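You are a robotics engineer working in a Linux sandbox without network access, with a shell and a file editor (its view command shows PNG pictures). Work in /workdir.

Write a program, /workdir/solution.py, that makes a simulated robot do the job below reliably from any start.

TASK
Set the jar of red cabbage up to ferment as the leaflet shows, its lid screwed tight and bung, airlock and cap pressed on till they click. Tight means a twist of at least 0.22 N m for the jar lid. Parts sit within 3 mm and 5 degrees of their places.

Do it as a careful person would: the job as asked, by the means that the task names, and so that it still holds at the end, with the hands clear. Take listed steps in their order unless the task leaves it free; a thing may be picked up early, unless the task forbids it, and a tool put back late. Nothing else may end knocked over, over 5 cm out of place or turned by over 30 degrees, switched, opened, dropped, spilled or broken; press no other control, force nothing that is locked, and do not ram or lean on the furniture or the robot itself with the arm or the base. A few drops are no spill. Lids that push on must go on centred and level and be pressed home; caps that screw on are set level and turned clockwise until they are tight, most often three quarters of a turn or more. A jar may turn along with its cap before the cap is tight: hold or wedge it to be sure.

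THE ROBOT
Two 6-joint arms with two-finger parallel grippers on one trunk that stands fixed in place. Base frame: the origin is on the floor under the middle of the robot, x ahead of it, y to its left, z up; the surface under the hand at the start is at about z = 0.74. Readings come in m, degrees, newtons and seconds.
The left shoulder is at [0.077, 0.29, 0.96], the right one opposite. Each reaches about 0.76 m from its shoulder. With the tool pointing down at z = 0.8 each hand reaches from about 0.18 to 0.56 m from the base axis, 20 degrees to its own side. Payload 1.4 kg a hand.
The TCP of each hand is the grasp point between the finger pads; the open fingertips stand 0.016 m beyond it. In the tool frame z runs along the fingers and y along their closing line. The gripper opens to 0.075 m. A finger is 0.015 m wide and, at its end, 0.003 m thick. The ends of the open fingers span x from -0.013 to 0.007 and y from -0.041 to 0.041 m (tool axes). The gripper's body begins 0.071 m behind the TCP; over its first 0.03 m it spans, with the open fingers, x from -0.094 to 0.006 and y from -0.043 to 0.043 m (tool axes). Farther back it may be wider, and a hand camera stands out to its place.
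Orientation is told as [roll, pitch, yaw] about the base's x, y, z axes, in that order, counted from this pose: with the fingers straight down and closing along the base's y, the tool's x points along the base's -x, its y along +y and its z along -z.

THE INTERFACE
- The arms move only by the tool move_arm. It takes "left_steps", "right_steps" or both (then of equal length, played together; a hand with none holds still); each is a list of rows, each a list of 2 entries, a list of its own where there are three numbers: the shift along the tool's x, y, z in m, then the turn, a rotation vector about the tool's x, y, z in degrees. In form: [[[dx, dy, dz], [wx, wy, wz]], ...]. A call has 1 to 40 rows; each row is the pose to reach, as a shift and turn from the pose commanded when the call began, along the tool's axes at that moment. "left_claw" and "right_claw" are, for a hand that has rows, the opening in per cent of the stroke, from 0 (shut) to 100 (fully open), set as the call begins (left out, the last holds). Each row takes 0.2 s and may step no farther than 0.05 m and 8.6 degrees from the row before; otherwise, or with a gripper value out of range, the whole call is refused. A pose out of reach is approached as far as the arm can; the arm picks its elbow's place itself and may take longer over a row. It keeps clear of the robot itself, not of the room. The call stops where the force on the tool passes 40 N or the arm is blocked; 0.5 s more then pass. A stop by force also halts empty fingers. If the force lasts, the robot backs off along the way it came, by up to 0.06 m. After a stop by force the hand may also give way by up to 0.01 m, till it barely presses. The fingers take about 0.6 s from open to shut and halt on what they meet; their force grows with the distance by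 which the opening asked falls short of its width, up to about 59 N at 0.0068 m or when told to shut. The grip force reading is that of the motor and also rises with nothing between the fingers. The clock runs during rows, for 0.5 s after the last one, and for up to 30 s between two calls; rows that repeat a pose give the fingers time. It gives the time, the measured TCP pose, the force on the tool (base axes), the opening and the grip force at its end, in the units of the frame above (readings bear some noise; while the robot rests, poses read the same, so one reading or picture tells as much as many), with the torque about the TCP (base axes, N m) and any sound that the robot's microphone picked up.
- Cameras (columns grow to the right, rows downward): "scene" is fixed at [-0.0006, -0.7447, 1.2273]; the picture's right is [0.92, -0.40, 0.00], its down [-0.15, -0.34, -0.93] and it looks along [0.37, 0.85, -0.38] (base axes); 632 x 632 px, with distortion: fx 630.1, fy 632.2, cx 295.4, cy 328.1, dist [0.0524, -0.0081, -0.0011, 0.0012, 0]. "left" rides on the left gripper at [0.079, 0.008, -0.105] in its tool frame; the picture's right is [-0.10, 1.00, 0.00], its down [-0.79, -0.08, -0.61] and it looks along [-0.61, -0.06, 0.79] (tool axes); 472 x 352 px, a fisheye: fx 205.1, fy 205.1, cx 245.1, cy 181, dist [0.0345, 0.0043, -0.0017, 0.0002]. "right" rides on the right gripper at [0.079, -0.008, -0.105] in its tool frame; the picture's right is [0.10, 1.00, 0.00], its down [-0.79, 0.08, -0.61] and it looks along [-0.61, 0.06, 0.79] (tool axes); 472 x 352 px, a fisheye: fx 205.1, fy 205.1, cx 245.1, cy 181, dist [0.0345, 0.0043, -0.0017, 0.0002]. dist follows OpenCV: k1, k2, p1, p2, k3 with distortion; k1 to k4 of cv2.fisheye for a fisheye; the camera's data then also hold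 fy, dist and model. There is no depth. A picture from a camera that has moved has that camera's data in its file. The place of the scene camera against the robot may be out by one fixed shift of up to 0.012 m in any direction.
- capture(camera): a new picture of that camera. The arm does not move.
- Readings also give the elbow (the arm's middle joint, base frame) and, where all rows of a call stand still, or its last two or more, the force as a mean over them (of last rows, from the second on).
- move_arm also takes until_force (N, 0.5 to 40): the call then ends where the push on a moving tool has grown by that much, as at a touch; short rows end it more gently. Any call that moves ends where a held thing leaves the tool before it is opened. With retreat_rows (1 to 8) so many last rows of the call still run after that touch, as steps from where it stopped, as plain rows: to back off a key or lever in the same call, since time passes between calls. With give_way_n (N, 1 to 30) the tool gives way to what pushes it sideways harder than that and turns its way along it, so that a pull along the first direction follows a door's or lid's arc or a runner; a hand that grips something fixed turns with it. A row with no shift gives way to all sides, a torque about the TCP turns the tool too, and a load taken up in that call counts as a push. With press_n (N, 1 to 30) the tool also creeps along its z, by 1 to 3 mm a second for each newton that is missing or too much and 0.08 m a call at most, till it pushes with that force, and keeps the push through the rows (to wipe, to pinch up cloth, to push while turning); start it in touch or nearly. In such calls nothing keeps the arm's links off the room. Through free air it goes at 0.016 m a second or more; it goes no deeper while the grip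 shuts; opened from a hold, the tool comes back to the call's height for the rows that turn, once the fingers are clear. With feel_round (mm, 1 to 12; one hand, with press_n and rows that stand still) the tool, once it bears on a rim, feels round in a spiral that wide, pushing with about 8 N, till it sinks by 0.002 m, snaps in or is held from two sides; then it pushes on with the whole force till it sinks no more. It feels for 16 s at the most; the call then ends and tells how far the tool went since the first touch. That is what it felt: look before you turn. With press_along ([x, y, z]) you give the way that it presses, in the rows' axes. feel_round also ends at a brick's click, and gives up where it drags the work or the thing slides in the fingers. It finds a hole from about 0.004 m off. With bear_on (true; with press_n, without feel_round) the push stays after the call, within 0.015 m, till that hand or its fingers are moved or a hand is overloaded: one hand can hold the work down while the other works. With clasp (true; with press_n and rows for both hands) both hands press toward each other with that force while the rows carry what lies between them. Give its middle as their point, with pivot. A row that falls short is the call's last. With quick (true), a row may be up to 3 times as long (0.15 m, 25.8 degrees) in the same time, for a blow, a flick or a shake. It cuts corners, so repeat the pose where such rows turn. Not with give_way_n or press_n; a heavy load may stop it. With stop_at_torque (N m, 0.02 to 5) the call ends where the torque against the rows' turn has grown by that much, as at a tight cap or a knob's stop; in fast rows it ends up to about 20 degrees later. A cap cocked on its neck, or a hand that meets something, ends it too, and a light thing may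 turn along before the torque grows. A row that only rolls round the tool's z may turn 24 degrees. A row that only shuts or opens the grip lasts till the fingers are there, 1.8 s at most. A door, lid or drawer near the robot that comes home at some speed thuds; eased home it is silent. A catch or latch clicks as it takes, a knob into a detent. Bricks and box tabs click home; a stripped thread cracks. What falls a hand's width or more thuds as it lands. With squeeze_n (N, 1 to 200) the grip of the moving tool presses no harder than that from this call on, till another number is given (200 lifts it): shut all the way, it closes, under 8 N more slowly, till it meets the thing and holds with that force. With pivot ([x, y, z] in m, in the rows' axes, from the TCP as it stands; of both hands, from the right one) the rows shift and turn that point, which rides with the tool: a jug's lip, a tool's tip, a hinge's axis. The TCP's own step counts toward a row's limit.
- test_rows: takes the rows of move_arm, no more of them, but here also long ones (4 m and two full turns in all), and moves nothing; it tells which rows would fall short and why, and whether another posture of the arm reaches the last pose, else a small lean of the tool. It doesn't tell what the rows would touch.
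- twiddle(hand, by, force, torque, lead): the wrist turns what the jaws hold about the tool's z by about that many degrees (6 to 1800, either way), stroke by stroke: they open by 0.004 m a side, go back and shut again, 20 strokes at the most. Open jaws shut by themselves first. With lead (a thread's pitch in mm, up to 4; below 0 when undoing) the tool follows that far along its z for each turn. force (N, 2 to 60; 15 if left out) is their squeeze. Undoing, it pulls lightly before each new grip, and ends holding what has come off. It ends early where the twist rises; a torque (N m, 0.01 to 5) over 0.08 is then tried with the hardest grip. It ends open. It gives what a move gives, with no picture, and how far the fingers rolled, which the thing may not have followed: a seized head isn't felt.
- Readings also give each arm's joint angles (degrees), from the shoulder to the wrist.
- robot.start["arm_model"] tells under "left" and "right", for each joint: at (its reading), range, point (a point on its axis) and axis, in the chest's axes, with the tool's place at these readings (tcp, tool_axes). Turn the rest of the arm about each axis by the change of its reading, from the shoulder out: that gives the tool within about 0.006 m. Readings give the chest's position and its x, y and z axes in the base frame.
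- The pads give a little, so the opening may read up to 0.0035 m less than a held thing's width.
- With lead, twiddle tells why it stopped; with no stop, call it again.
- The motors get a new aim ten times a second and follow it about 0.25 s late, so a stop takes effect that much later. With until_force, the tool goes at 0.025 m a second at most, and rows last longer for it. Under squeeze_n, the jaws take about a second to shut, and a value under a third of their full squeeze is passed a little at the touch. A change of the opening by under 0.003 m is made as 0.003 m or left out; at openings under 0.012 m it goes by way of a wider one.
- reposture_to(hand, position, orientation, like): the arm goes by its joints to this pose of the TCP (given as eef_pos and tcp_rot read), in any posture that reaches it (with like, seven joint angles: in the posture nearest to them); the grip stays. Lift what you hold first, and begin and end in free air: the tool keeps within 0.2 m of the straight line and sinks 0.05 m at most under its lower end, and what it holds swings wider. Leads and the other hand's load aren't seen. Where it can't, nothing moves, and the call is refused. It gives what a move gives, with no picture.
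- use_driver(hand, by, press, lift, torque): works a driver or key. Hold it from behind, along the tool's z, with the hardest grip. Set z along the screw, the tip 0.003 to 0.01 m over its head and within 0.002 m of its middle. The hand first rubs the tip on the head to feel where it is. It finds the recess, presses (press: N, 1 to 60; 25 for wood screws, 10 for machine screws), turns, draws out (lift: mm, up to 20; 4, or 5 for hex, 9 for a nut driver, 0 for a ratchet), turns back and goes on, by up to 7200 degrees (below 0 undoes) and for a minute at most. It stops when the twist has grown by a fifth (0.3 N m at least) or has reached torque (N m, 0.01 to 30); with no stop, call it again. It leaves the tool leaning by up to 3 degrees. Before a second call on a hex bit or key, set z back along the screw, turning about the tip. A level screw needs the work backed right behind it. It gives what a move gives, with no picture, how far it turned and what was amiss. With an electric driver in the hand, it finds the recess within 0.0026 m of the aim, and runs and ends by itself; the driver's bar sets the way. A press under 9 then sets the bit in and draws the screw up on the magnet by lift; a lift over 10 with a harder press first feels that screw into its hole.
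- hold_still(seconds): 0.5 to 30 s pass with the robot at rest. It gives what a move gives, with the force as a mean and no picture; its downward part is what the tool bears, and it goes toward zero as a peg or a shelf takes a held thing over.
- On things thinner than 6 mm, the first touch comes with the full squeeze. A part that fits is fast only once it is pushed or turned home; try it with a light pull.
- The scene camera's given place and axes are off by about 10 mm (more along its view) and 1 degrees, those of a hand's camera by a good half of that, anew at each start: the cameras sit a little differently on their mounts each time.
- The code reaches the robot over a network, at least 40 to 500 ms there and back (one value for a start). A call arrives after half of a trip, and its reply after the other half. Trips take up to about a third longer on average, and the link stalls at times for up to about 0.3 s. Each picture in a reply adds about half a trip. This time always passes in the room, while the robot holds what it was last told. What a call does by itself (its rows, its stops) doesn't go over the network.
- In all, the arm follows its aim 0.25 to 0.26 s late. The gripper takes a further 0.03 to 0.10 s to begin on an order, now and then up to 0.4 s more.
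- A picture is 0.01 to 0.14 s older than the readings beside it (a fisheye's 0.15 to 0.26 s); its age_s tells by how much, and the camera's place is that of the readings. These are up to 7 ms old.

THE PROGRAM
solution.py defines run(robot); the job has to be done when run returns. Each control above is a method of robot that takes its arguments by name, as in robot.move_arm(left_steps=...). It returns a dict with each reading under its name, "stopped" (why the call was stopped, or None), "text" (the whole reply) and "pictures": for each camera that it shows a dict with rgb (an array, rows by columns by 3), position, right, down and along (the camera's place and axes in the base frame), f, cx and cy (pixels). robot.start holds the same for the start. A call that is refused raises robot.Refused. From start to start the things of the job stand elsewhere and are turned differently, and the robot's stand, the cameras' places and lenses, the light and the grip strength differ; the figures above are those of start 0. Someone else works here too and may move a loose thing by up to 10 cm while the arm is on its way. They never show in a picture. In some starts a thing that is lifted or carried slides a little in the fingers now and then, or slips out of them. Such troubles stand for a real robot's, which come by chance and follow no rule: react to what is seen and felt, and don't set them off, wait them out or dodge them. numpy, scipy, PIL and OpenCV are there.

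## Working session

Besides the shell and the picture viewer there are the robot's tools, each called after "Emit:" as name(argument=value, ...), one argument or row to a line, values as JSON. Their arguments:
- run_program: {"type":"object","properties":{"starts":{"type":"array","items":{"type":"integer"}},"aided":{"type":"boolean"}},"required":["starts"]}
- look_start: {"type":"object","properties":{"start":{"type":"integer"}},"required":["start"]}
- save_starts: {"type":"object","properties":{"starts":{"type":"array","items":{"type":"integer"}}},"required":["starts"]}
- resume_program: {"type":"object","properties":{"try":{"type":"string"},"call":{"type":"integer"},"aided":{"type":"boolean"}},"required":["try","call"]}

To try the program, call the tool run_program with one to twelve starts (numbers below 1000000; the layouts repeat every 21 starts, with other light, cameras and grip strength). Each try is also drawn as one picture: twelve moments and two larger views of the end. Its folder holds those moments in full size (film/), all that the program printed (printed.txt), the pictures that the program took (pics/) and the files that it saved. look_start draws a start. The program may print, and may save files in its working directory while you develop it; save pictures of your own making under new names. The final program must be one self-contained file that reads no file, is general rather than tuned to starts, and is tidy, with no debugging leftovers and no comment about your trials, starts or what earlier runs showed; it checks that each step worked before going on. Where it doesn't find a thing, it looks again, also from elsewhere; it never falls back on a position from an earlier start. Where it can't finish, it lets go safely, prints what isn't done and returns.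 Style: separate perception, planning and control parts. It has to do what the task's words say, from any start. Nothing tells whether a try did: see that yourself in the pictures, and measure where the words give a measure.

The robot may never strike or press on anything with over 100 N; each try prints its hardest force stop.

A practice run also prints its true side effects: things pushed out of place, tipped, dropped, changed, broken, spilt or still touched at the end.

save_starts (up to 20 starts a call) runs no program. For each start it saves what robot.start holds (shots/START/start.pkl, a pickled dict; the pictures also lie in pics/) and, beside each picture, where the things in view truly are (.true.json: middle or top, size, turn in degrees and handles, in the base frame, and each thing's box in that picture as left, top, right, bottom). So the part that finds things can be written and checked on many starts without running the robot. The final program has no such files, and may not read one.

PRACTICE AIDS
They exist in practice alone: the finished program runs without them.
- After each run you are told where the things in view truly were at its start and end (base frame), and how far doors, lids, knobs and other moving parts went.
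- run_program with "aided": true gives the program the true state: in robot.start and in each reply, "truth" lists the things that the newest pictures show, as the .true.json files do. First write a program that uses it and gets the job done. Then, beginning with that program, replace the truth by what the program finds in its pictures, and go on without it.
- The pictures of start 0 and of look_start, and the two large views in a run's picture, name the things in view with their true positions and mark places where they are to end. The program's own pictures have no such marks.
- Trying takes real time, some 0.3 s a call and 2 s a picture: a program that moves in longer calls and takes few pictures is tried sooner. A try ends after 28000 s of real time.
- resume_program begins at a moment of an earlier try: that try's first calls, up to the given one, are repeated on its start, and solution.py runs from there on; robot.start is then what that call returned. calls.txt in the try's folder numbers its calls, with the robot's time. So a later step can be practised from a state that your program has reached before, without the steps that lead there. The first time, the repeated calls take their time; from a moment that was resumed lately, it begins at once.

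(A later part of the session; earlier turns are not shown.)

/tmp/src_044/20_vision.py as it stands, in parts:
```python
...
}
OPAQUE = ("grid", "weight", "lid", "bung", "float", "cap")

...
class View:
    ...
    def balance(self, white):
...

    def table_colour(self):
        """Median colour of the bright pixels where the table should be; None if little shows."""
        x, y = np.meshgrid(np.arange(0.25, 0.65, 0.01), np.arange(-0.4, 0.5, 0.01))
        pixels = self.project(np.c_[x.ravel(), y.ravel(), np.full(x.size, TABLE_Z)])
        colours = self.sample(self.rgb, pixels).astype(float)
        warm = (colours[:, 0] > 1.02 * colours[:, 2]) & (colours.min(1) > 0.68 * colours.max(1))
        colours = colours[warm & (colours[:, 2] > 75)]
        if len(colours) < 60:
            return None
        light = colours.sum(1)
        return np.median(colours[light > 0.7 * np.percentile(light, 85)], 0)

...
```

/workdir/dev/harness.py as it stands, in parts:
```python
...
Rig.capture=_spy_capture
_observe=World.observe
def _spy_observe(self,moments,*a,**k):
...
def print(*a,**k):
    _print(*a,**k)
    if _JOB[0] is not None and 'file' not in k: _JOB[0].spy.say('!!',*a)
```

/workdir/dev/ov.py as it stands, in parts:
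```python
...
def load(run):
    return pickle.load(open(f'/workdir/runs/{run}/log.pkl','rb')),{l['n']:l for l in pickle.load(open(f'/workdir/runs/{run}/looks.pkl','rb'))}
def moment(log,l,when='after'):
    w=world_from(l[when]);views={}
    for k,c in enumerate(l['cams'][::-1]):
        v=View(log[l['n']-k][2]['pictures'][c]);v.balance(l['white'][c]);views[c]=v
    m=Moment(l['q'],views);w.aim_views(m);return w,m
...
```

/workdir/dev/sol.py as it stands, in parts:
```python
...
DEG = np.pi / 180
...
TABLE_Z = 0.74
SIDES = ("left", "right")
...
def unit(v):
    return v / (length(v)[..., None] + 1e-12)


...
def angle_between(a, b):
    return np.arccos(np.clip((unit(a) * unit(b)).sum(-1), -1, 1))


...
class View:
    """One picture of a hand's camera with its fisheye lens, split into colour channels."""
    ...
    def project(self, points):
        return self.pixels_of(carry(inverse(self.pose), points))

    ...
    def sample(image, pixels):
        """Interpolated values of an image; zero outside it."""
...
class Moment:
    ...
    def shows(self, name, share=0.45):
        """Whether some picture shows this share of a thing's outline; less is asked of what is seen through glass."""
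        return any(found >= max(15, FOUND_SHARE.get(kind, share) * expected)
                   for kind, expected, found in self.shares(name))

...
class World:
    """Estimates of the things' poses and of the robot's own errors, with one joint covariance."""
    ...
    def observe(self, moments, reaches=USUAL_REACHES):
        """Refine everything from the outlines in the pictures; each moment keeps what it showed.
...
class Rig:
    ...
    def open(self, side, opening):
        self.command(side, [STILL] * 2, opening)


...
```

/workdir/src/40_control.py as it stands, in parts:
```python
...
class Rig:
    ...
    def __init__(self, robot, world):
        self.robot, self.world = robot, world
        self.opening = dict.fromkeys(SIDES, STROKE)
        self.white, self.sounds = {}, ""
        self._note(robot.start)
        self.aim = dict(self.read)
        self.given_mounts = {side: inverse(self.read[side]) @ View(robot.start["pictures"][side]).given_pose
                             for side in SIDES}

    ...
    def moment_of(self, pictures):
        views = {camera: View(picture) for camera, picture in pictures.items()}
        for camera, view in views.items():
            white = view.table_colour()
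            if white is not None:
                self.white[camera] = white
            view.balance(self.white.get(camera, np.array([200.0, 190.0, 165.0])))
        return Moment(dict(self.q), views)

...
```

```bash
cd /workdir && cat > dev/t_white2.py <<'EOF'
import sys,glob,pickle,os
os.environ['OMP_NUM_THREADS']='1';os.environ['OPENBLAS_NUM_THREADS']='1'
sys.path.insert(0,'/workdir/dev')
from ov import *
cv2.setNumThreads(1)
TOL=float(os.environ.get('TOL',0.09))
def new_white(self,earlier):
    x, y = np.meshgrid(np.arange(0.25, 0.65, 0.01), np.arange(-0.4, 0.5, 0.01))
    pixels = self.project(np.c_[x.ravel(), y.ravel(), np.full(x.size, TABLE_Z)])
    colours = self.sample(self.rgb, pixels).astype(float)
    colours = colours[colours.min(1) > 75]
    if len(colours)<60: return None
    usual=np.median(unit(np.array(earlier) if earlier else colours),0)
    colours=colours[angle_between(colours,usual)<TOL]
    if len(colours) < 60: return None
    light = colours.sum(1)
    return np.median(colours[light > 0.7 * np.percentile(light, 85)], 0)
def one(run):
    log,looks=load(run);W={'left':[],'right':[]};new={};out=[]
    for n,(nm,kw,r) in enumerate(log):
        if n and nm!='capture': continue
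        for c,p in r['pictures'].items():
            if c=='scene': continue
            w=new_white(View(p),W[c])
            if w is not None: W[c].append(w)
            new[n,c]=W[c][-1] if W[c] else None
    for n,l in looks.items():
        l2=dict(l);l2['white']={c:new[n-k,c] for k,c in enumerate(l['cams'][::-1])}
        d=max(np.abs(l2['white'][c]/l2['white'][c][1]-l['white'][c]/l['white'][c][1]).max() for c in l['cams'])
        b=max(abs(l2['white'][c][1]/l['white'][c][1]-1) for c in l['cams'])
        if d>0.012 or b>0.08:
            f=[]
            for x in(l,l2):
                w,m=moment(log,x,'after');w.observe([m],(3,));f.append(sum(v[1] for v in m.counts.values()))
            out.append((run,n,d,b,*f))
    return len(looks),out
if __name__=='__main__':
    from multiprocessing import Pool
    runs=sorted(os.path.basename(os.path.dirname(f)) for p in sys.argv[1:] for f in glob.glob(f'/workdir/runs/{p}*/looks.pkl'))
    with Pool(2) as p: res=p.map(one,runs,1)
    rows=sum((r[1] for r in res),[]);print(sum(r[0] for r in res),'looks',len(rows),'differ; found',sum(r[4] for r in rows),'->',sum(r[5] for r in rows))
    for r in rows:
        if abs(r[5]-r[4])>0.15*max(r[4],60): print(r[0],r[1],'chroma %.3f bright %.2f found %d -> %d'%r[2:])
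EOF
for t in 0.06 0.085; do TOL=$t python3 dev/t_white2.py 044 041 036; done
```

```text
3553 looks 241 differ; found 146574 -> 148161
036_start104 102 chroma 0.038 bright 0.16 found 676 -> 802
036_start104 132 chroma 0.031 bright 0.07 found 291 -> 355
036_start104 424 chroma 0.088 bright 0.13 found 198 -> 252
036_start87 41 chroma 0.065 bright 0.00 found 365 -> 260
044_start1182 86 chroma 0.127 bright 0.00 found 652 -> 802
044_start1182 168 chroma 0.220 bright 0.22 found 187 -> 416
044_start1336 120 chroma 0.033 bright 0.30 found 76 -> 136
3553 looks 220 differ; found 147474 -> 147451
036_start87 41 chroma 0.065 bright 0.00 found 365 -> 260
044_start1182 86 chroma 0.107 bright 0.00 found 652 -> 824
044_start1182 168 chroma 0.217 bright 0.22 found 187 -> 414
```

```bash
cd /workdir && grep -n "white" dev/harness.py dev/full.py dev/res.py src/*.py | grep -v "^src/20" | cut -c1-220; python3 - <<'EOF'
import sys
sys.path.insert(0,'/tmp'); from ed import sub
sub('20_vision.py','''    def table_colour(self):
        """Median colour of the bright pixels where the table should be; None if little shows."""
''','''    def table_colour(self, earlier):
        """Median colour of the bright pixels where the table should be that are tinted like its earlier colours.

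        If few are, it is the last of those.
        """
''')
sub('20_vision.py','''        warm = (colours[:, 0] > 1.02 * colours[:, 2]) & (colours.min(1) > 0.68 * colours.max(1))
        colours = colours[warm & (colours[:, 2] > 75)]
        if len(colours) < 60:
            return None
''','''        colours = colours[colours.min(1) > 75]
        if earlier or len(colours):
            colours = colours[angle_between(colours, np.median(unit(np.array(earlier or colours)), 0)) < 3.5 * DEG]
        if len(colours) < 60:
            return earlier[-1] if earlier else TABLE_COLOUR
''')
sub('20_vision.py','''OPAQUE = ''','''TABLE_COLOUR = np.array([200.0, 190.0, 165.0])
OPAQUE = ''')
sub('40_control.py','''            white = view.table_colour()
            if white is not None:
                self.white[camera] = white
            view.balance(self.white.get(camera, np.array([200.0, 190.0, 165.0])))
''','''            self.whites[camera].append(view.table_colour(self.whites[camera]))
            view.balance(self.whites[camera][-1])
''')
sub('40_control.py','''        self.white, self.sounds = {}, ""
''','''        self.whites, self.sounds = {side: [] for side in SIDES}, ""
''')
EOF
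```

```text
dev/harness.py:27:    return _pk.loads(_pk.dumps(dict(world=d,rig={k:v for k,v in job.rig.__dict__.items() if k in('opening','white','given_mounts')},job={k:v for k,v in job.__dict__.items() if k not in('world','rig','fi
dev/harness.py:68:    m=_capture(self,*c);m.n=self.robot.n;m.white=dict(self.white);return m
dev/harness.py:73:    if job is not None: job.spy.events.append(('observe',job.spy.n,[dict(n=getattr(m,'n',0),q=m.q,cams=list(m.views),white=getattr(m,'white',dict(job.rig.white))) for m in moments]))
dev/harness.py:76:    job.spy.looks.append(dict(n=job.spy.n,q=m.q,cams=list(m.views),white=dict(job.rig.white),before=before,after=state_of(job)['world']))
src/40_control.py:45:        self.white, self.sounds = {}, ""
src/40_control.py:79:            white = view.table_colour()
src/40_control.py:80:            if white is not None:
src/40_control.py:81:                self.white[camera] = white
src/40_control.py:82:            view.balance(self.white.get(camera, np.array([200.0, 190.0, 165.0])))
```

```bash
cd /workdir && python3 - <<'EOF'
import sys,re
sys.path.insert(0,'/tmp'); from ed import sub
sub('20_vision.py','''        """Median colour of the bright pixels where the table should be that are tinted like its earlier colours.

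        If few are, it is the last of those.
        """
''','''        """Median colour of the bright pixels where the table should be, tinted like its earlier colours; or None."""
''')
sub('20_vision.py','''            return earlier[-1] if earlier else TABLE_COLOUR
''','''            return None
''')
sub('40_control.py','''            self.whites[camera].append(view.table_colour(self.whites[camera]))
            view.balance(self.whites[camera][-1])
''','''            whites = self.whites[camera]
            if (white := view.table_colour(whites)) is not None:
                whites.append(white)
            view.balance(whites[-1] if whites else TABLE_COLOUR)
''')
s=open('dev/harness.py').read()
s=s.replace("('opening','white','given_mounts')","('opening','whites','given_mounts')")
s=s.replace("_observe=World.observe","Rig.white=property(lambda self:{k:v[-1] for k,v in self.whites.items() if v})\n_observe=World.observe")
open('dev/harness.py','w').write(s)
EOF
python3 dev/build.py dev dev/full.py; python3 - <<'EOF'
import sys,pickle,glob
sys.path.insert(0,'/workdir/dev')
from sol import *
np.set_printoptions(precision=2,suppress=True,linewidth=200)
v=[]
for f in sorted(glob.glob('/workdir/shots/*/start.pkl')):
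    s=pickle.load(open(f,'rb'))
    for c in SIDES:
        w=View(s['pictures'][c]).table_colour([])
        if w is None: print(f,c,None)
        else: v.append(np.r_[w[1],w[0]/w[1],w[2]/w[1]])
v=np.array(v);print(len(v),v.min(0),v.max(0))
EOF
cat src/28_survey.py
```

```text
80 [156.     0.96   0.78] [254.     1.13   0.97]
PARTS = ("grid", "weight 1", "weight 2", "lid", "bung", "airlock", "float", "cap")
MAP_STEP = 0.01
MAP_X, MAP_Y = np.meshgrid(np.arange(0.0, 1.1, MAP_STEP), np.arange(-0.8, 0.8, MAP_STEP), indexing="ij")
LEAFLET_WIDTH, LEAFLET_HEIGHT, LEAFLET_LEAN = 0.42, 0.265, 0.53
# The things whose patches may be taken for those of another.
LOOKALIKES = {"airlock": ("weight", "grid"), "weight": ("weight", "airlock"),
              "grid": ("airlock",), "lid": ("jar",)}
# The parts that fall over when pushed, and those that do so when dropped. The bung may then lean on its narrow end.
SLENDER = ("bung", "float")
TOPPLING = SLENDER + ("cap",)
BUNG_LEAN = 20 * DEG
CROSS = cv2.getStructuringElement(cv2.MORPH_CROSS, (3, 3))


def best_places(sightings, count, radius, size_slack=0.39):
    """The places on the table that most pictures agree on, from one list of blobs for each picture."""
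    places = np.array([blob.place[:2] for blobs in sightings for blob in blobs]).reshape(-1, 2)
    votes = np.array([np.exp(-(np.log(blob.size / 0.9) / size_slack) ** 2) for blobs in sightings for blob in blobs])
    found = []
    while len(found) < count and len(places):
        closeness = np.exp(-((places[:, None] - places) ** 2).sum(2) / radius ** 2) * votes
        best = closeness[np.argmax(closeness.sum(1))]
        if best.sum() < 1.2:
            break
        found.append(best @ places / best.sum())
        keep = np.linalg.norm(places - found[-1], axis=1) > min(1.5 * radius, 0.07)
        places, votes = places[keep], votes[keep]
    return found


def build_map(world, moments):
    """Find the things that stand on the table, and calibrate the arms with them."""
    views = [view for moment in moments for view in moment.views.values()]
    names = [name for name in ("jar", "stand") + PARTS if name != "airlock"]
    for radius, tolerances in ((0.05, (25, 10, 4)), (0.02, (6, 3))):
        for moment in moments:
            world.aim_views(moment)
        blobs = {kind: {view: find_blobs(view, kind) for view in views} for kind in map(blob_kind, names)}
        world.things = {}
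        for kind, sightings in blobs.items():
            group = [name for name in names if blob_kind(name) == kind]
            for name, place in zip(group, best_places(sightings.values(), len(group), radius)):
                world.put(name, standing(place), spread(50, 0.2, 0.1))

        def measure(moment, camera, local, tolerance):
            view, terms = moment.views[camera], {}
            for name, T in local.items():
                expected = view.pixels_of(carry(T, UP * blob_height(blob_kind(name))))
                pixels = [blob.pixel for blob in blobs[blob_kind(name)][view]]
                if pixels:
                    pixel = min(pixels, key=lambda p: np.linalg.norm(p - expected))
                    terms[name] = blob_equations(view, name, pixel, tolerance * view.focal[0] / 205)
            return terms

        world.absorb(moments, measure, tolerances, keep=False)
    world.observe(moments)
    world.leaflet = find_leaflet(views)
    world.table_borders = ConvexHull([thing.pose[:2, 3] for thing in world.things.values()]).equations


def footprint(kind):
    return 0.07 if kind == "jar" else 0.05 if kind == "stand" else np.hypot(radius_of(kind), height_of(kind) / 2)


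def elbow_room(world, name, places):
    """The gap that a thing would leave to its nearest neighbour at each place."""
    gaps = [length(places - middle_of(thing.kind, thing.pose)[:2]) - footprint(thing.kind)
            for other, thing in world.things.items() if other != name and thing.holder is None]
    return np.min(gaps, 0) - footprint(blob_kind(name))


def find_on_table(world, name, views):
    """The resting pose of a thing that best fits the patches of its colour; None if none does."""
    kind = blob_kind(name)
    others = [(thing.kind, thing.pose) for other, thing in world.things.items()
              if other != name and thing.holder is None and thing.kind in LOOKALIKES.get(kind, ())]
    sightings = {view: find_blobs(view, kind, 0.35, 1.7, kind in TOPPLING, others) for view in views}
    best, found = 0.45, None
    for place in best_places(sightings.values(), 2, 0.03, 0.65):
        patches = [(view, blob) for view, blobs in sightings.items() for blob in blobs
                   if length(blob.place[:2] - place) < 0.03]
        patches = sorted(patches, key=lambda patch: -patch[1].region.sum())[:5]
        for T, likelihood in resting_poses(kind, place, elbow_room(world, name, place) < 0) if patches else ():
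            T, score = match_patches(kind, T, patches)
            if score * likelihood > best:
                best, found = score * likelihood, T
    return found


def resting_poses(kind, place, crowded):
    """The ways in which a thing may rest at a place, each with a weight for how likely it is.

    In a crowded place, a flat part may lean on its neighbour.
    """
    if kind != "airlock":
        yield standing(place), 1.0
    if kind in TOPPLING + ("airlock",):
        yield pose(rot_x(np.pi), np.r_[place, TABLE_Z + height_of(kind)]), 0.97
        for yaw, lean in product(np.arange(0, 360, 12) * DEG, (0, BUNG_LEAN) if kind == "bung" else (0,)):
            yield lying(kind, place, yaw, lean), 1.0 if kind == "airlock" else 0.98
    elif crowded and kind != "cabbage":
        for yaw, lean in product(np.arange(0, 360, 30) * DEG, (45 * DEG, 68 * DEG)):
            yield lying(kind, place, yaw, lean), 0.95


def match_patches(kind, T, patches):
    """Slide a pose over the table till its silhouettes lie on the patches; also how well they then agree."""
    shifts, scores = [], []
    for view, blob in patches:
        rows, columns = np.nonzero(silhouette(view, kind, T) & ~blob.unclear)
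        pixel = [columns.mean(), rows.mean()] if len(rows) else blob.pixel
        shifts.append(blob.place - view.on_plane(pixel, TABLE_Z + blob_height(kind)))
    for (view, blob), shift in zip(patches, shifts):
        moved = shifted(T, shift if kind in TOPPLING else np.median(shifts, 0))
        shape = (cv2.erode(silhouette(view, kind, moved).astype(np.uint8), CROSS) > 0) & ~blob.unclear
        scores.append((shape & blob.region).sum() / (shape | blob.region).sum())
        if kind in ("float", "cap"):
            scores[-1] += 0.25 * open_end_support(view, kind, moved, blob.region)
    return shifted(T, np.median(shifts, 0)), np.average(scores, weights=[blob.region.sum() for _, blob in patches])


def open_end_support(view, kind, T, region):
    """How well a picture bears out that a hollow part at T is open at its bottom, where it then looks dark."""
    facing = unit(view.pose[:3, 3] - middle_of(kind, T)) @ T[:3, 2]
    end = carry(T, rim_points(radius_of(kind) / 3, height_of(kind) * (facing > 0), 8)[0])
    shade = view.sample(view.light, view.project(end)).mean() / np.percentile(view.light[region], 65)
    return facing * (shade - 0.6 - 0.3 * abs(T[2, 2]))


def map_layer(view, image, z):
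    return view.sample(image, view.project(np.dstack([MAP_X, MAP_Y, np.full(MAP_X.shape, z)])))


def find_leaflet(views):
    """Pose of the middle of the leaflet's lower edge, with x pointing to its back; None if it isn't seen."""
    papers = [cv2.morphologyEx(view.mask("paper").astype(np.uint8), cv2.MORPH_OPEN, np.ones((3, 3))) > 0
              for view in views]
    layers = {}
    for height in (-0.02, 0.015, 0.07, 0.13, 0.19, 0.245):
        votes = [map_layer(view, paper, TABLE_Z + height) - map_layer(view, view.table, TABLE_Z + height)
                 for view, paper in zip(views, papers)]
        layers[height] = (np.mean(votes, 0) * np.sign(height)).astype(np.float32)
    best = (0.0, None)
    along = np.linspace(-0.5, 0.5, 40) * (LEAFLET_WIDTH - 0.02)
    for yaw in np.arange(-90, 91, 3) * DEG:
        score = 0
        for height, layer in layers.items():
            face = np.c_[np.full(40, height * LEAFLET_LEAN), along] @ rot_z(yaw)[:2, :2].T
            kernel = np.zeros((61, 61), np.float32)
            np.add.at(kernel, tuple(np.round(face / MAP_STEP).astype(int).T + 30), 1 / 40)
            score = score + cv2.filter2D(layer, -1, kernel, borderType=cv2.BORDER_CONSTANT)
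        cell = np.unravel_index(np.argmax(score), score.shape)
        if score[cell] > best[0]:
            best = (score[cell], pose(rot_z(yaw), (MAP_X[cell], MAP_Y[cell], TABLE_Z)))
    return best[1]
```

Emit:
run_program(
  starts=[1226,1248,1270,1292,1314,1358,1380,1402,1424,1446,1468,1490],
  aided=true,
)

```text
start 1226: the program ran to its end; ended at 962 s after 515 calls; force stops 0; side effects: none; picture: runs/045_start1226/film.png
truly, at the start (base frame, m): pickling jar middle [0.4, -0.207, 0.815], turned 106.0 degrees; pressing grid middle [0.565, 0.166, 0.763], turned 7.0 degrees; pickle weight middle [0.411, 0.196, 0.748], turned -34.0 degrees; pickle weight middle [0.588, 0.38, 0.748], turned 12.0 degrees; airlock float middle [0.321, 0.007, 0.758], turned -163.0 degrees; jar lid middle [0.417, 0.398, 0.756], turned 60.0 degrees; rubber bung middle [0.461, 0.118, 0.755], turned 127.0 degrees; airlock middle [0.389, -0.011, 0.757], turned -84.0 degrees; airlock cap middle [0.555, -0.268, 0.748], turned -93.0 degrees; airlock stand middle [0.525, -0.18, 0.752], turned -90.0 degrees
truly, at the end (base frame, m): pickling jar middle [0.4, -0.207, 0.815], turned 105.0 degrees; pressing grid middle [0.399, -0.208, 0.863], turned -8.0 degrees; pickle weight middle [0.398, -0.208, 0.852], turned -63.0 degrees; pickle weight middle [0.399, -0.208, 0.868], turned -83.0 degrees; airlock float middle [0.4, -0.206, 0.956], turned 162.0 degrees; jar lid middle [0.4, -0.207, 0.895], turned -5.0 degrees; rubber bung middle [0.4, -0.207, 0.912], turned 101.0 degrees; airlock middle [0.4, -0.207, 0.945], turned 127.0 degrees; airlock cap middle [0.4, -0.207, 0.98], turned -113.0 degrees

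start 1248: the program ran to its end; ended at 962 s after 576 calls; force stops 0; side effects: none; picture: runs/045_start1248/film.png
truly, at the start (base frame, m): pickling jar middle [0.569, 0.064, 0.815], turned 143.0 degrees; pressing grid middle [0.414, 0.333, 0.763], turned 146.0 degrees; pickle weight middle [0.591, 0.337, 0.748], turned 180.0 degrees; pickle weight middle [0.38, 0.166, 0.748], turned -98.0 degrees; airlock float middle [0.394, -0.093, 0.758], turned 2.0 degrees; jar lid middle [0.469, 0.47, 0.756], turned -2.0 degrees; rubber bung middle [0.341, -0.142, 0.755], turned 169.0 degrees; airlock middle [0.437, 0.015, 0.757], turned -108.0 degrees; airlock cap middle [0.326, -0.025, 0.748], turned 152.0 degrees; airlock stand middle [0.525, -0.08, 0.752], turned -90.0 degrees
truly, at the end (base frame, m): pickling jar middle [0.568, 0.063, 0.815], turned 142.0 degrees; pressing grid middle [0.569, 0.063, 0.863], turned 110.0 degrees; airlock float middle [0.568, 0.063, 0.956], turned 47.0 degrees; jar lid middle [0.568, 0.063, 0.895], turned -47.0 degrees; rubber bung middle [0.568, 0.063, 0.912], turned -165.0 degrees; airlock middle [0.568, 0.063, 0.945], turned 153.0 degrees; airlock cap middle [0.568, 0.063, 0.98], turned 176.0 degrees

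start 1270: the program ran to its end; ended at 1042 s after 586 calls; force stops 0; side effects: none; picture: runs/045_start1270/film.png
truly, at the start (base frame, m): pickling jar middle [0.535, -0.02, 0.815], turned -90.0 degrees; pressing grid middle [0.434, 0.218, 0.763], turned 111.0 degrees; pickle weight middle [0.392, -0.056, 0.748], turned 147.0 degrees; pickle weight middle [0.539, 0.138, 0.748], turned 32.0 degrees; airlock float middle [0.508, -0.119, 0.758], turned -62.0 degrees; jar lid middle [0.474, 0.363, 0.756], turned 16.0 degrees; rubber bung middle [0.496, -0.241, 0.755], turned -103.0 degrees; airlock middle [0.536, -0.345, 0.757], turned -98.0 degrees; airlock cap middle [0.567, -0.116, 0.748], turned 1.0 degrees; airlock stand middle [0.575, -0.23, 0.752], turned -90.0 degrees
truly, at the end (base frame, m): pickling jar middle [0.531, -0.019, 0.815], turned -103.0 degrees; pressing grid middle [0.531, -0.019, 0.863], turned 70.0 degrees; pickle weight middle [0.531, -0.02, 0.852], turned 132.0 degrees; pickle weight middle [0.53, -0.019, 0.868], turned 4.0 degrees; airlock float middle [0.531, -0.018, 0.956], turned -70.0 degrees; jar lid middle [0.531, -0.019, 0.895], turned -39.0 degrees; rubber bung middle [0.531, -0.019, 0.912], turned -83.0 degrees; airlock middle [0.531, -0.019, 0.945], turned -150.0 degrees; airlock cap middle [0.531, -0.019, 0.98], turned -70.0 degrees

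start 1292: the program ran to its end; ended at 935 s after 590 calls; force stops 0; side effects: none; picture: runs/045_start1292/film.png
truly, at the start (base frame, m): pickling jar middle [0.542, 0.126, 0.815], turned -44.0 degrees; pressing grid middle [0.328, 0.347, 0.763], turned -96.0 degrees; pickle weight middle [0.574, 0.263, 0.748], turned -60.0 degrees; pickle weight middle [0.435, 0.335, 0.748], turned 144.0 degrees; airlock float middle [0.297, 0.112, 0.758], turned -29.0 degrees; jar lid middle [0.352, 0.573, 0.756], turned -162.0 degrees; rubber bung middle [0.454, 0.243, 0.755], turned -12.0 degrees; airlock middle [0.355, 0.016, 0.757], turned -63.0 degrees; airlock cap middle [0.488, -0.153, 0.748], turned -99.0 degrees; airlock stand middle [0.525, -0.03, 0.752], turned -90.0 degrees
truly, at the end (base frame, m): pickling jar middle [0.541, 0.126, 0.815], turned -46.0 degrees; pressing grid middle [0.541, 0.126, 0.863], turned -148.0 degrees; pickle weight middle [0.541, 0.127, 0.868], turned -62.0 degrees; pickle weight middle [0.541, 0.126, 0.852], turned 119.0 degrees; airlock float middle [0.542, 0.125, 0.956], turned 6.0 degrees; jar lid middle [0.541, 0.126, 0.895], turned 141.0 degrees; rubber bung middle [0.541, 0.126, 0.912], turned -34.0 degrees; airlock middle [0.541, 0.126, 0.945], turned 159.0 degrees; airlock cap middle [0.541, 0.126, 0.98], turned -69.0 degrees

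start 1314: the program ran to its end; ended at 1116 s after 583 calls; force stops 0; side effects: none; picture: runs/045_start1314/film.png
truly, at the start (base frame, m): pickling jar middle [0.512, 0.078, 0.815], turned 105.0 degrees; pressing grid middle [0.434, 0.31, 0.763], turned 11.0 degrees; pickle weight middle [0.453, 0.2, 0.748], turned -101.0 degrees; pickle weight middle [0.624, 0.454, 0.748], turned 35.0 degrees; airlock float middle [0.457, -0.214, 0.758], turned -101.0 degrees; jar lid middle [0.48, 0.49, 0.756], turned 174.0 degrees; rubber bung middle [0.369, 0.072, 0.755], turned 146.0 degrees; airlock middle [0.645, -0.011, 0.757], turned 97.0 degrees; airlock cap middle [0.447, -0.079, 0.748], turned 27.0 degrees; airlock stand middle [0.575, -0.13, 0.752], turned -90.0 degrees
truly, at the end (base frame, m): pickling jar middle [0.512, 0.078, 0.815], turned 105.0 degrees; pressing grid middle [0.511, 0.077, 0.863], turned -14.0 degrees; airlock float middle [0.51, 0.078, 0.956], turned -75.0 degrees; jar lid middle [0.512, 0.078, 0.895], turned 130.0 degrees; rubber bung middle [0.512, 0.078, 0.912], turned 142.0 degrees; airlock middle [0.512, 0.078, 0.945], turned 170.0 degrees; airlock cap middle [0.512, 0.078, 0.98], turned 52.0 degrees
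Fitting the cap: the cap isn't where it was.

start 1358: the program ran to its end; ended at 927 s after 607 calls; force stops 0; side effects: none; picture: runs/045_start1358/film.png
truly, at the start (base frame, m): pickling jar middle [0.607, 0.202, 0.815], turned 5.0 degrees; pressing grid middle [0.463, 0.098, 0.763], turned 3.0 degrees; pickle weight middle [0.595, -0.014, 0.748], turned 95.0 degrees; pickle weight middle [0.615, 0.368, 0.748], turned -180.0 degrees; airlock float middle [0.515, 0.023, 0.758], turned 31.0 degrees; jar lid middle [0.429, 0.412, 0.756], turned 150.0 degrees; rubber bung middle [0.472, 0.233, 0.755], turned 108.0 degrees; airlock middle [0.376, -0.026, 0.757], turned 67.0 degrees; airlock cap middle [0.376, -0.178, 0.748], turned -6.0 degrees; airlock stand middle [0.575, -0.13, 0.752], turned -90.0 degrees
truly, at the end (base frame, m): pickling jar middle [0.606, 0.202, 0.815], turned 4.0 degrees; pressing grid middle [0.606, 0.203, 0.863], turned -7.0 degrees; pickle weight middle [0.606, 0.204, 0.852], turned 124.0 degrees; pickle weight middle [0.607, 0.203, 0.868], turned 146.0 degrees; airlock float middle [0.604, 0.202, 0.956], turned 50.0 degrees; jar lid middle [0.606, 0.202, 0.895], turned 119.0 degrees; rubber bung middle [0.606, 0.202, 0.912], turned 108.0 degrees; airlock middle [0.606, 0.202, 0.945], turned -139.0 degrees; airlock cap middle [0.606, 0.202, 0.98], turned 46.0 degrees
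Fitting the grid: the grid isn't where it was.

start 1380: the program ran to its end; ended at 766 s after 538 calls; force stops 0; side effects: none; picture: runs/045_start1380/film.png
truly, at the start (base frame, m): pickling jar middle [0.515, 0.226, 0.815], turned 26.0 degrees; pressing grid middle [0.287, 0.354, 0.763], turned 179.0 degrees; pickle weight middle [0.381, 0.312, 0.748], turned 147.0 degrees; pickle weight middle [0.569, 0.409, 0.748], turned 168.0 degrees; airlock float middle [0.48, 0.066, 0.758], turned 93.0 degrees; jar lid middle [0.412, 0.48, 0.756], turned 64.0 degrees; rubber bung middle [0.613, 0.034, 0.755], turned -33.0 degrees; airlock middle [0.369, 0.066, 0.757], turned -171.0 degrees; airlock cap middle [0.254, -0.028, 0.748], turned 178.0 degrees; airlock stand middle [0.475, -0.03, 0.752], turned -90.0 degrees
truly, at the end (base frame, m): pickling jar middle [0.515, 0.227, 0.815], turned 24.0 degrees; pressing grid middle [0.514, 0.227, 0.863], turned 107.0 degrees; pickle weight middle [0.514, 0.227, 0.852], turned 155.0 degrees; pickle weight middle [0.514, 0.227, 0.868], turned 149.0 degrees; airlock float middle [0.514, 0.225, 0.956], turned 113.0 degrees; jar lid middle [0.515, 0.227, 0.895], turned 21.0 degrees; rubber bung middle [0.515, 0.227, 0.912], turned -19.0 degrees; airlock middle [0.515, 0.227, 0.945], turned -124.0 degrees; airlock cap middle [0.515, 0.227, 0.98], turned -111.0 degrees

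start 1402: the program ran to its end; ended at 934 s after 574 calls; force stops 0; side effects: none; picture: runs/045_start1402/film.png
truly, at the start (base frame, m): pickling jar middle [0.601, 0.1, 0.815], turned 16.0 degrees; pressing grid middle [0.379, 0.208, 0.763], turned 168.0 degrees; pickle weight middle [0.687, 0.511, 0.748], turned -106.0 degrees; pickle weight middle [0.579, 0.341, 0.748], turned -52.0 degrees; airlock float middle [0.419, -0.006, 0.758], turned 147.0 degrees; jar lid middle [0.435, 0.438, 0.756], turned 13.0 degrees; rubber bung middle [0.5, 0.265, 0.755], turned -5.0 degrees; airlock middle [0.533, -0.273, 0.757], turned 105.0 degrees; airlock cap middle [0.351, 0.038, 0.748], turned -109.0 degrees; airlock stand middle [0.575, -0.08, 0.752], turned -90.0 degrees
truly, at the end (base frame, m): pickling jar middle [0.6, 0.099, 0.815], turned 15.0 degrees; pressing grid middle [0.6, 0.1, 0.863], turned 168.0 degrees; airlock float middle [0.599, 0.1, 0.956], turned 177.0 degrees; jar lid middle [0.6, 0.099, 0.895], turned -30.0 degrees; rubber bung middle [0.6, 0.099, 0.912], turned -14.0 degrees; airlock middle [0.6, 0.099, 0.945], turned -146.0 degrees; airlock cap middle [0.6, 0.099, 0.98], turned -89.0 degrees

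start 1424: the program ran to its end; ended at 1126 s after 596 calls; force stops 0; side effects: none; picture: runs/045_start1424/film.png
truly, at the start (base frame, m): pickling jar middle [0.46, 0.193, 0.815], turned 132.0 degrees; pressing grid middle [0.8, 0.25, 0.763], turned -63.0 degrees; pickle weight middle [0.658, 0.186, 0.748], turned 130.0 degrees; pickle weight middle [0.629, 0.099, 0.748], turned -152.0 degrees; airlock float middle [0.277, 0.0, 0.758], turned -53.0 degrees; jar lid middle [0.749, 0.42, 0.756], turned 84.0 degrees; rubber bung middle [0.268, -0.081, 0.755], turned 151.0 degrees; airlock middle [0.496, 0.033, 0.757], turned -153.0 degrees; airlock cap middle [0.34, 0.092, 0.748], turned -28.0 degrees; airlock stand middle [0.385, -0.145, 0.752], turned -135.0 degrees
truly, at the end (base frame, m): pickling jar middle [0.458, 0.191, 0.815], turned 130.0 degrees; pressing grid middle [0.456, 0.192, 0.863], turned -79.0 degrees; pickle weight middle [0.455, 0.193, 0.852], turned 154.0 degrees; pickle weight middle [0.455, 0.193, 0.868], turned -178.0 degrees; airlock float middle [0.458, 0.191, 0.956], turned -7.0 degrees; jar lid middle [0.458, 0.191, 0.895], turned 60.0 degrees; rubber bung middle [0.458, 0.191, 0.912], turned -174.0 degrees; airlock middle [0.458, 0.191, 0.945], turned -130.0 degrees; airlock cap middle [0.458, 0.191, 0.98], turned -3.0 degrees; cactus middle [0.354, -0.609, 0.82], turned 179.0 degrees
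Fitting the bung: the bung isn't where it was.

start 1446: the program ran to its end; ended at 766 s after 508 calls; force stops 0; side effects: none; picture: runs/045_start1446/film.png
truly, at the start (base frame, m): pickling jar middle [0.502, 0.114, 0.815], turned -101.0 degrees; pressing grid middle [0.582, 0.401, 0.763], turned 177.0 degrees; pickle weight middle [0.486, 0.344, 0.748], turned 108.0 degrees; pickle weight middle [0.314, 0.362, 0.748], turned 2.0 degrees; airlock float middle [0.425, -0.122, 0.758], turned 170.0 degrees; jar lid middle [0.382, 0.463, 0.756], turned -92.0 degrees; rubber bung middle [0.624, 0.033, 0.755], turned -44.0 degrees; airlock middle [0.48, -0.198, 0.757], turned 146.0 degrees; airlock cap middle [0.441, -0.027, 0.748], turned 42.0 degrees; airlock stand middle [0.525, -0.08, 0.752], turned -90.0 degrees
truly, at the end (base frame, m): pickling jar middle [0.501, 0.114, 0.815], turned -100.0 degrees; pressing grid middle [0.499, 0.114, 0.863], turned 148.0 degrees; pickle weight middle [0.5, 0.114, 0.852], turned 81.0 degrees; pickle weight middle [0.499, 0.114, 0.868], turned -46.0 degrees; airlock float middle [0.501, 0.114, 0.956], turned -160.0 degrees; jar lid middle [0.501, 0.114, 0.895], turned -141.0 degrees; rubber bung middle [0.501, 0.114, 0.912], turned -68.0 degrees; airlock middle [0.501, 0.114, 0.945], turned -139.0 degrees; airlock cap middle [0.501, 0.114, 0.98], turned 54.0 degrees

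start 1468: the program ran to its end; ended at 719 s after 506 calls; force stops 0; side effects: none; picture: runs/045_start1468/film.png
truly, at the start (base frame, m): pickling jar middle [0.508, 0.087, 0.815], turned -97.0 degrees; pressing grid middle [0.417, 0.279, 0.763], turned 68.0 degrees; pickle weight middle [0.541, 0.284, 0.748], turned 121.0 degrees; pickle weight middle [0.636, 0.434, 0.748], turned 112.0 degrees; airlock float middle [0.415, -0.219, 0.758], turned 127.0 degrees; jar lid middle [0.408, 0.499, 0.756], turned -10.0 degrees; rubber bung middle [0.349, 0.151, 0.755], turned 17.0 degrees; airlock middle [0.375, -0.139, 0.757], turned 113.0 degrees; airlock cap middle [0.48, -0.036, 0.748], turned -131.0 degrees; airlock stand middle [0.525, -0.13, 0.752], turned -90.0 degrees
truly, at the end (base frame, m): pickling jar middle [0.509, 0.09, 0.815], turned -110.0 degrees; pressing grid middle [0.509, 0.09, 0.863], turned 29.0 degrees; pickle weight middle [0.509, 0.09, 0.852], turned 83.0 degrees; pickle weight middle [0.51, 0.09, 0.868], turned 64.0 degrees; airlock float middle [0.511, 0.089, 0.956], turned 154.0 degrees; jar lid middle [0.509, 0.09, 0.895], turned -79.0 degrees; rubber bung middle [0.509, 0.09, 0.912], turned 13.0 degrees; airlock middle [0.509, 0.09, 0.945], turned -140.0 degrees; airlock cap middle [0.509, 0.09, 0.98], turned -146.0 degrees

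start 1490: the program ran to its end; ended at 934 s after 567 calls; force stops 0; side effects: none; picture: runs/045_start1490/film.png
truly, at the start (base frame, m): pickling jar middle [0.391, 0.002, 0.815], turned 71.0 degrees; pressing grid middle [0.493, 0.173, 0.763], turned 122.0 degrees; pickle weight middle [0.212, 0.096, 0.748], turned -161.0 degrees; pickle weight middle [0.196, 0.227, 0.748], turned -180.0 degrees; airlock float middle [0.604, -0.12, 0.758], turned 93.0 degrees; jar lid middle [0.147, 0.514, 0.756], turned -136.0 degrees; rubber bung middle [0.388, 0.193, 0.755], turned 102.0 degrees; airlock middle [0.497, -0.106, 0.757], turned -51.0 degrees; airlock cap middle [0.551, 0.099, 0.748], turned 0.0 degrees; airlock stand middle [0.56, -0.016, 0.752], turned -50.0 degrees; leaflet middle [0.542, 0.405, 0.873], turned -56.0 degrees
truly, at the end (base frame, m): pickling jar middle [0.392, 0.002, 0.815], turned 69.0 degrees; pressing grid middle [0.393, 0.002, 0.863], turned 80.0 degrees; pickle weight middle [0.393, 0.002, 0.868], turned 37.0 degrees; pickle weight middle [0.393, 0.002, 0.852], turned 75.0 degrees; airlock float middle [0.393, 0.003, 0.956], turned 112.0 degrees; jar lid middle [0.392, 0.002, 0.895], turned 140.0 degrees; rubber bung middle [0.392, 0.002, 0.912], turned 77.0 degrees; airlock middle [0.392, 0.002, 0.945], turned 24.0 degrees; airlock cap middle [0.392, 0.002, 0.98], turned -20.0 degrees; leaflet middle [0.542, 0.405, 0.873], turned -56.0 degrees
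Fitting the grid: the grid isn't where it was.
Fitting the lid: the left arm was stopped: stopped in row 7 (left hand): the held thing left the tool; the commanded pose is now the measured one.
```

```bash
cd /workdir && python3 dev/offw.py 045 2>&1 | tail -30; python3 dev/offs.py 045 2>&1 | tail -20; ls runs | tail -15; wc -l src/*
```

```text
045_start1226 g [  0   0] | w1 held [ -1   0 133] g [ -2  -1] w1 [ -3  -1] | w2 held [  0   0 138] g [ -1  -1] w1 [ -1  -1] w2 [  0  -1] | end [ -1  -1] [ -2  -1] [ -1  -1] 2.2
045_start1248 g [  0   0] | w1 held [  0   0 128] g [  0   0] w1 [  0   0] | w2 held [  0  -1 134] g [  0   0] w1 [  0   0] w2 [ -1   0] | end [  1   0] [  0   0] [  0   0] 1.0
045_start1270 g [  0   0] | w1 held [  0   0 131] g [  0  -1] w1 [  1  -1] | w2 held [ -1   1 129] g [ -1   0] w1 [  0   0] w2 [ -1   0] | end [  0   0] [  0  -1] [ -1   0] 1.0
045_start1292 g [  1   0] | w1 held [  0   0 124] g [  0   0] w1 [  1  -1] | w2 held [  0   0 129] g [  0   0] w1 [  1  -1] w2 [ -1   0] | end [  0   0] [  0   0] [  0   1] 1.0
045_start1314 g [  0   0] | w1 held [ -1  -1 126] g [  0  -1] w1 [ -1  -1] | w2 held [  0  -1 133] g [  0  -1] w1 [ -1  -1] w2 [  1  -1] | end [ -1  -1] [ -1  -1] [  0  -2] 2.0
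045_start1358 g [  0   1] | w1 held [  0   1 134] g [  0   1] w1 [  1   2] | w2 held [  0   0 128] g [  0   1] w1 [  1   2] w2 [ -1   0] | end [  0   1] [  0   2] [  1   1] 2.0
045_start1380 g [  0   0] | w1 held [  0  -1 125] g [  1   0] w1 [  1  -1] | w2 held [ -1   0 130] g [  0   0] w1 [  0  -1] w2 [ -1   0] | end [ -1   0] [ -1   0] [ -1   0] 1.0
045_start1402 g [  0   0] | w1 held [  0  -1 139] g [  0  -1] w1 [  0  -1] | w2 held [  0   1 131] g [  0   0] w1 [  0  -1] w2 [  0   1] | end [  0   1] [  1   0] [  1   1] 1.4
045_start1424 g [  0   0] | w1 held [ -1   0 135] g [ -1   0] w1 [ -2   0] | w2 held [  1   0 128] g [  0   0] w1 [ -1   0] w2 [  1   0] | end [ -2   1] [ -3   2] [ -3   2] 3.6
045_start1446 g [ -1   0] | w1 held [ -1   0 123] g [ -1   1] w1 [  0   1] | w2 held [  0   0 130] g [ -1   0] w1 [  0   0] w2 [  0   0] | end [ -2   0] [ -1   0] [ -2   0] 2.0
045_start1468 g [  0   0] | w1 held [  0   0 122] g [ -1   0] w1 [ -2   0] | w2 held [  0  -1 129] g [  0   0] w1 [ -1   0] w2 [  0  -1] | end [  0   0] [  0   0] [  1   0] 1.0
045_start1490 g [  1   1] | w1 held [  0   1 123] g [  1   1] w1 [  1   1] | w2 held [  1   0 130] g [  1   1] w1 [  1   1] w2 [  1   0] | end [  1   0] [  1   0] [  1   0] 1.0
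12 g 0.65 w1held 0.87 g 1.15 w1 1.71 w2held 0.87 g 0.82 w1 1.19 w2 1.00 eg 1.22 ew1 1.55 ew2 1.63
045_start1226  r held [   0.    0.  243.] 0 est [   0.5    0.1  244.2] 0.4 | landed [ 0.  1.] 0 est [ 0.7  0.1] | end [ 0.  1.]   r 1.0
045_start1248  l held [  0.  -1. 242.] 1 est [ -0.1  -0.2 242.8] 0.7 | landed [ 0. -1.] 0 est [-0.2  0.3] | end [ 0.  0.]   r 0.0
045_start1270  r held [   0.    1.  242.] 1 est [   0.6    0.5  243.9] 0.2 | landed [ 0.  1.] 0 est [ 0.4  0.6] | end [ 0.  1.]   r 1.0
045_start1292  l held [   1.    0.  239.] 1 est [  0.8  -0.1 239.9] 0.1 | landed [ 1.  0.] 0 est [ 0.5 -0.1] | end [ 1. -1.]   r 1.4
045_start1314  l held [  0.  -1. 244.] 3 est [  0.6  -0.5 244.8] 0.6 | landed [-2. -1.] 0 est [-0.5  0.3] | end [-2.  0.]   r 2.0
045_start1358  l held [  0.  -1. 239.] 2 est [  0.3  -0.7 239.6] 0.5 | landed [-2.  0.] 0 est [-1.5 -0. ] | end [-2.  0.]   r 2.0
045_start1380  l held [  0.  -1. 242.] 1 est [  0.   -0.4 242.5] 0.5 | landed [-1. -2.] 0 est [-0.2 -1.4] | end [-1. -2.]   r 2.2
045_start1402  l held [   0.    0.  243.] 2 est [   1.     0.2  244.1] 0.1 | landed [ 0.  1.] 0 est [ 0.   0.8] | end [-1.  1.]   r 1.4
045_start1424  l held [   0.    1.  242.] 0 est [   1.3    0.7  243.2] 0.0 | landed [ 0.  0.] 0 est [ 1.1  0.3] | end [ 0.  0.]   r 0.0
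045_start1446  l held [   0.    0.  244.] 0 est [   0.8    0.4  245.5] 0.3 | landed [ 0.  0.] 0 est [ 1.   0.1] | end [ 0.  0.]   r 0.0
045_start1468  l held [   1.    0.  241.] 1 est [  1.2  -0.2 241.8] 0.2 | landed [ 2. -1.] 0 est [ 1.9 -0.4] | end [ 2. -1.]   r 2.2
045_start1490  r held [   1.    0.  243.] 1 est [  1.1  -0.4 243.5] 0.2 | landed [ 1.  1.] 0 est [ 2.   0.2] | end [ 1.  1.]   r 1.4
n 12 held 0.8660254037844386 held est 0.9032349269892819 held err 0.741057802513857 landed 1.4719601443879744 fall 1.1902380714238083 check err 1.0472185381603338 end 1.4719601443879757 later 0.5773502691896261
044_start1336
044_start962
044_start984
045_start1226
045_start1248
045_start1270
045_start1292
045_start1314
045_start1358
045_start1380
045_start1402
045_start1424
045_start1446
045_start1468
045_start1490
    18 src/00_head.py
   227 src/10_geometry.py
   355 src/20_vision.py
   329 src/25_world.py
   157 src/28_survey.py
   417 src/30_planning.py
   204 src/40_control.py
   589 src/50_task.py
  2296 total
```

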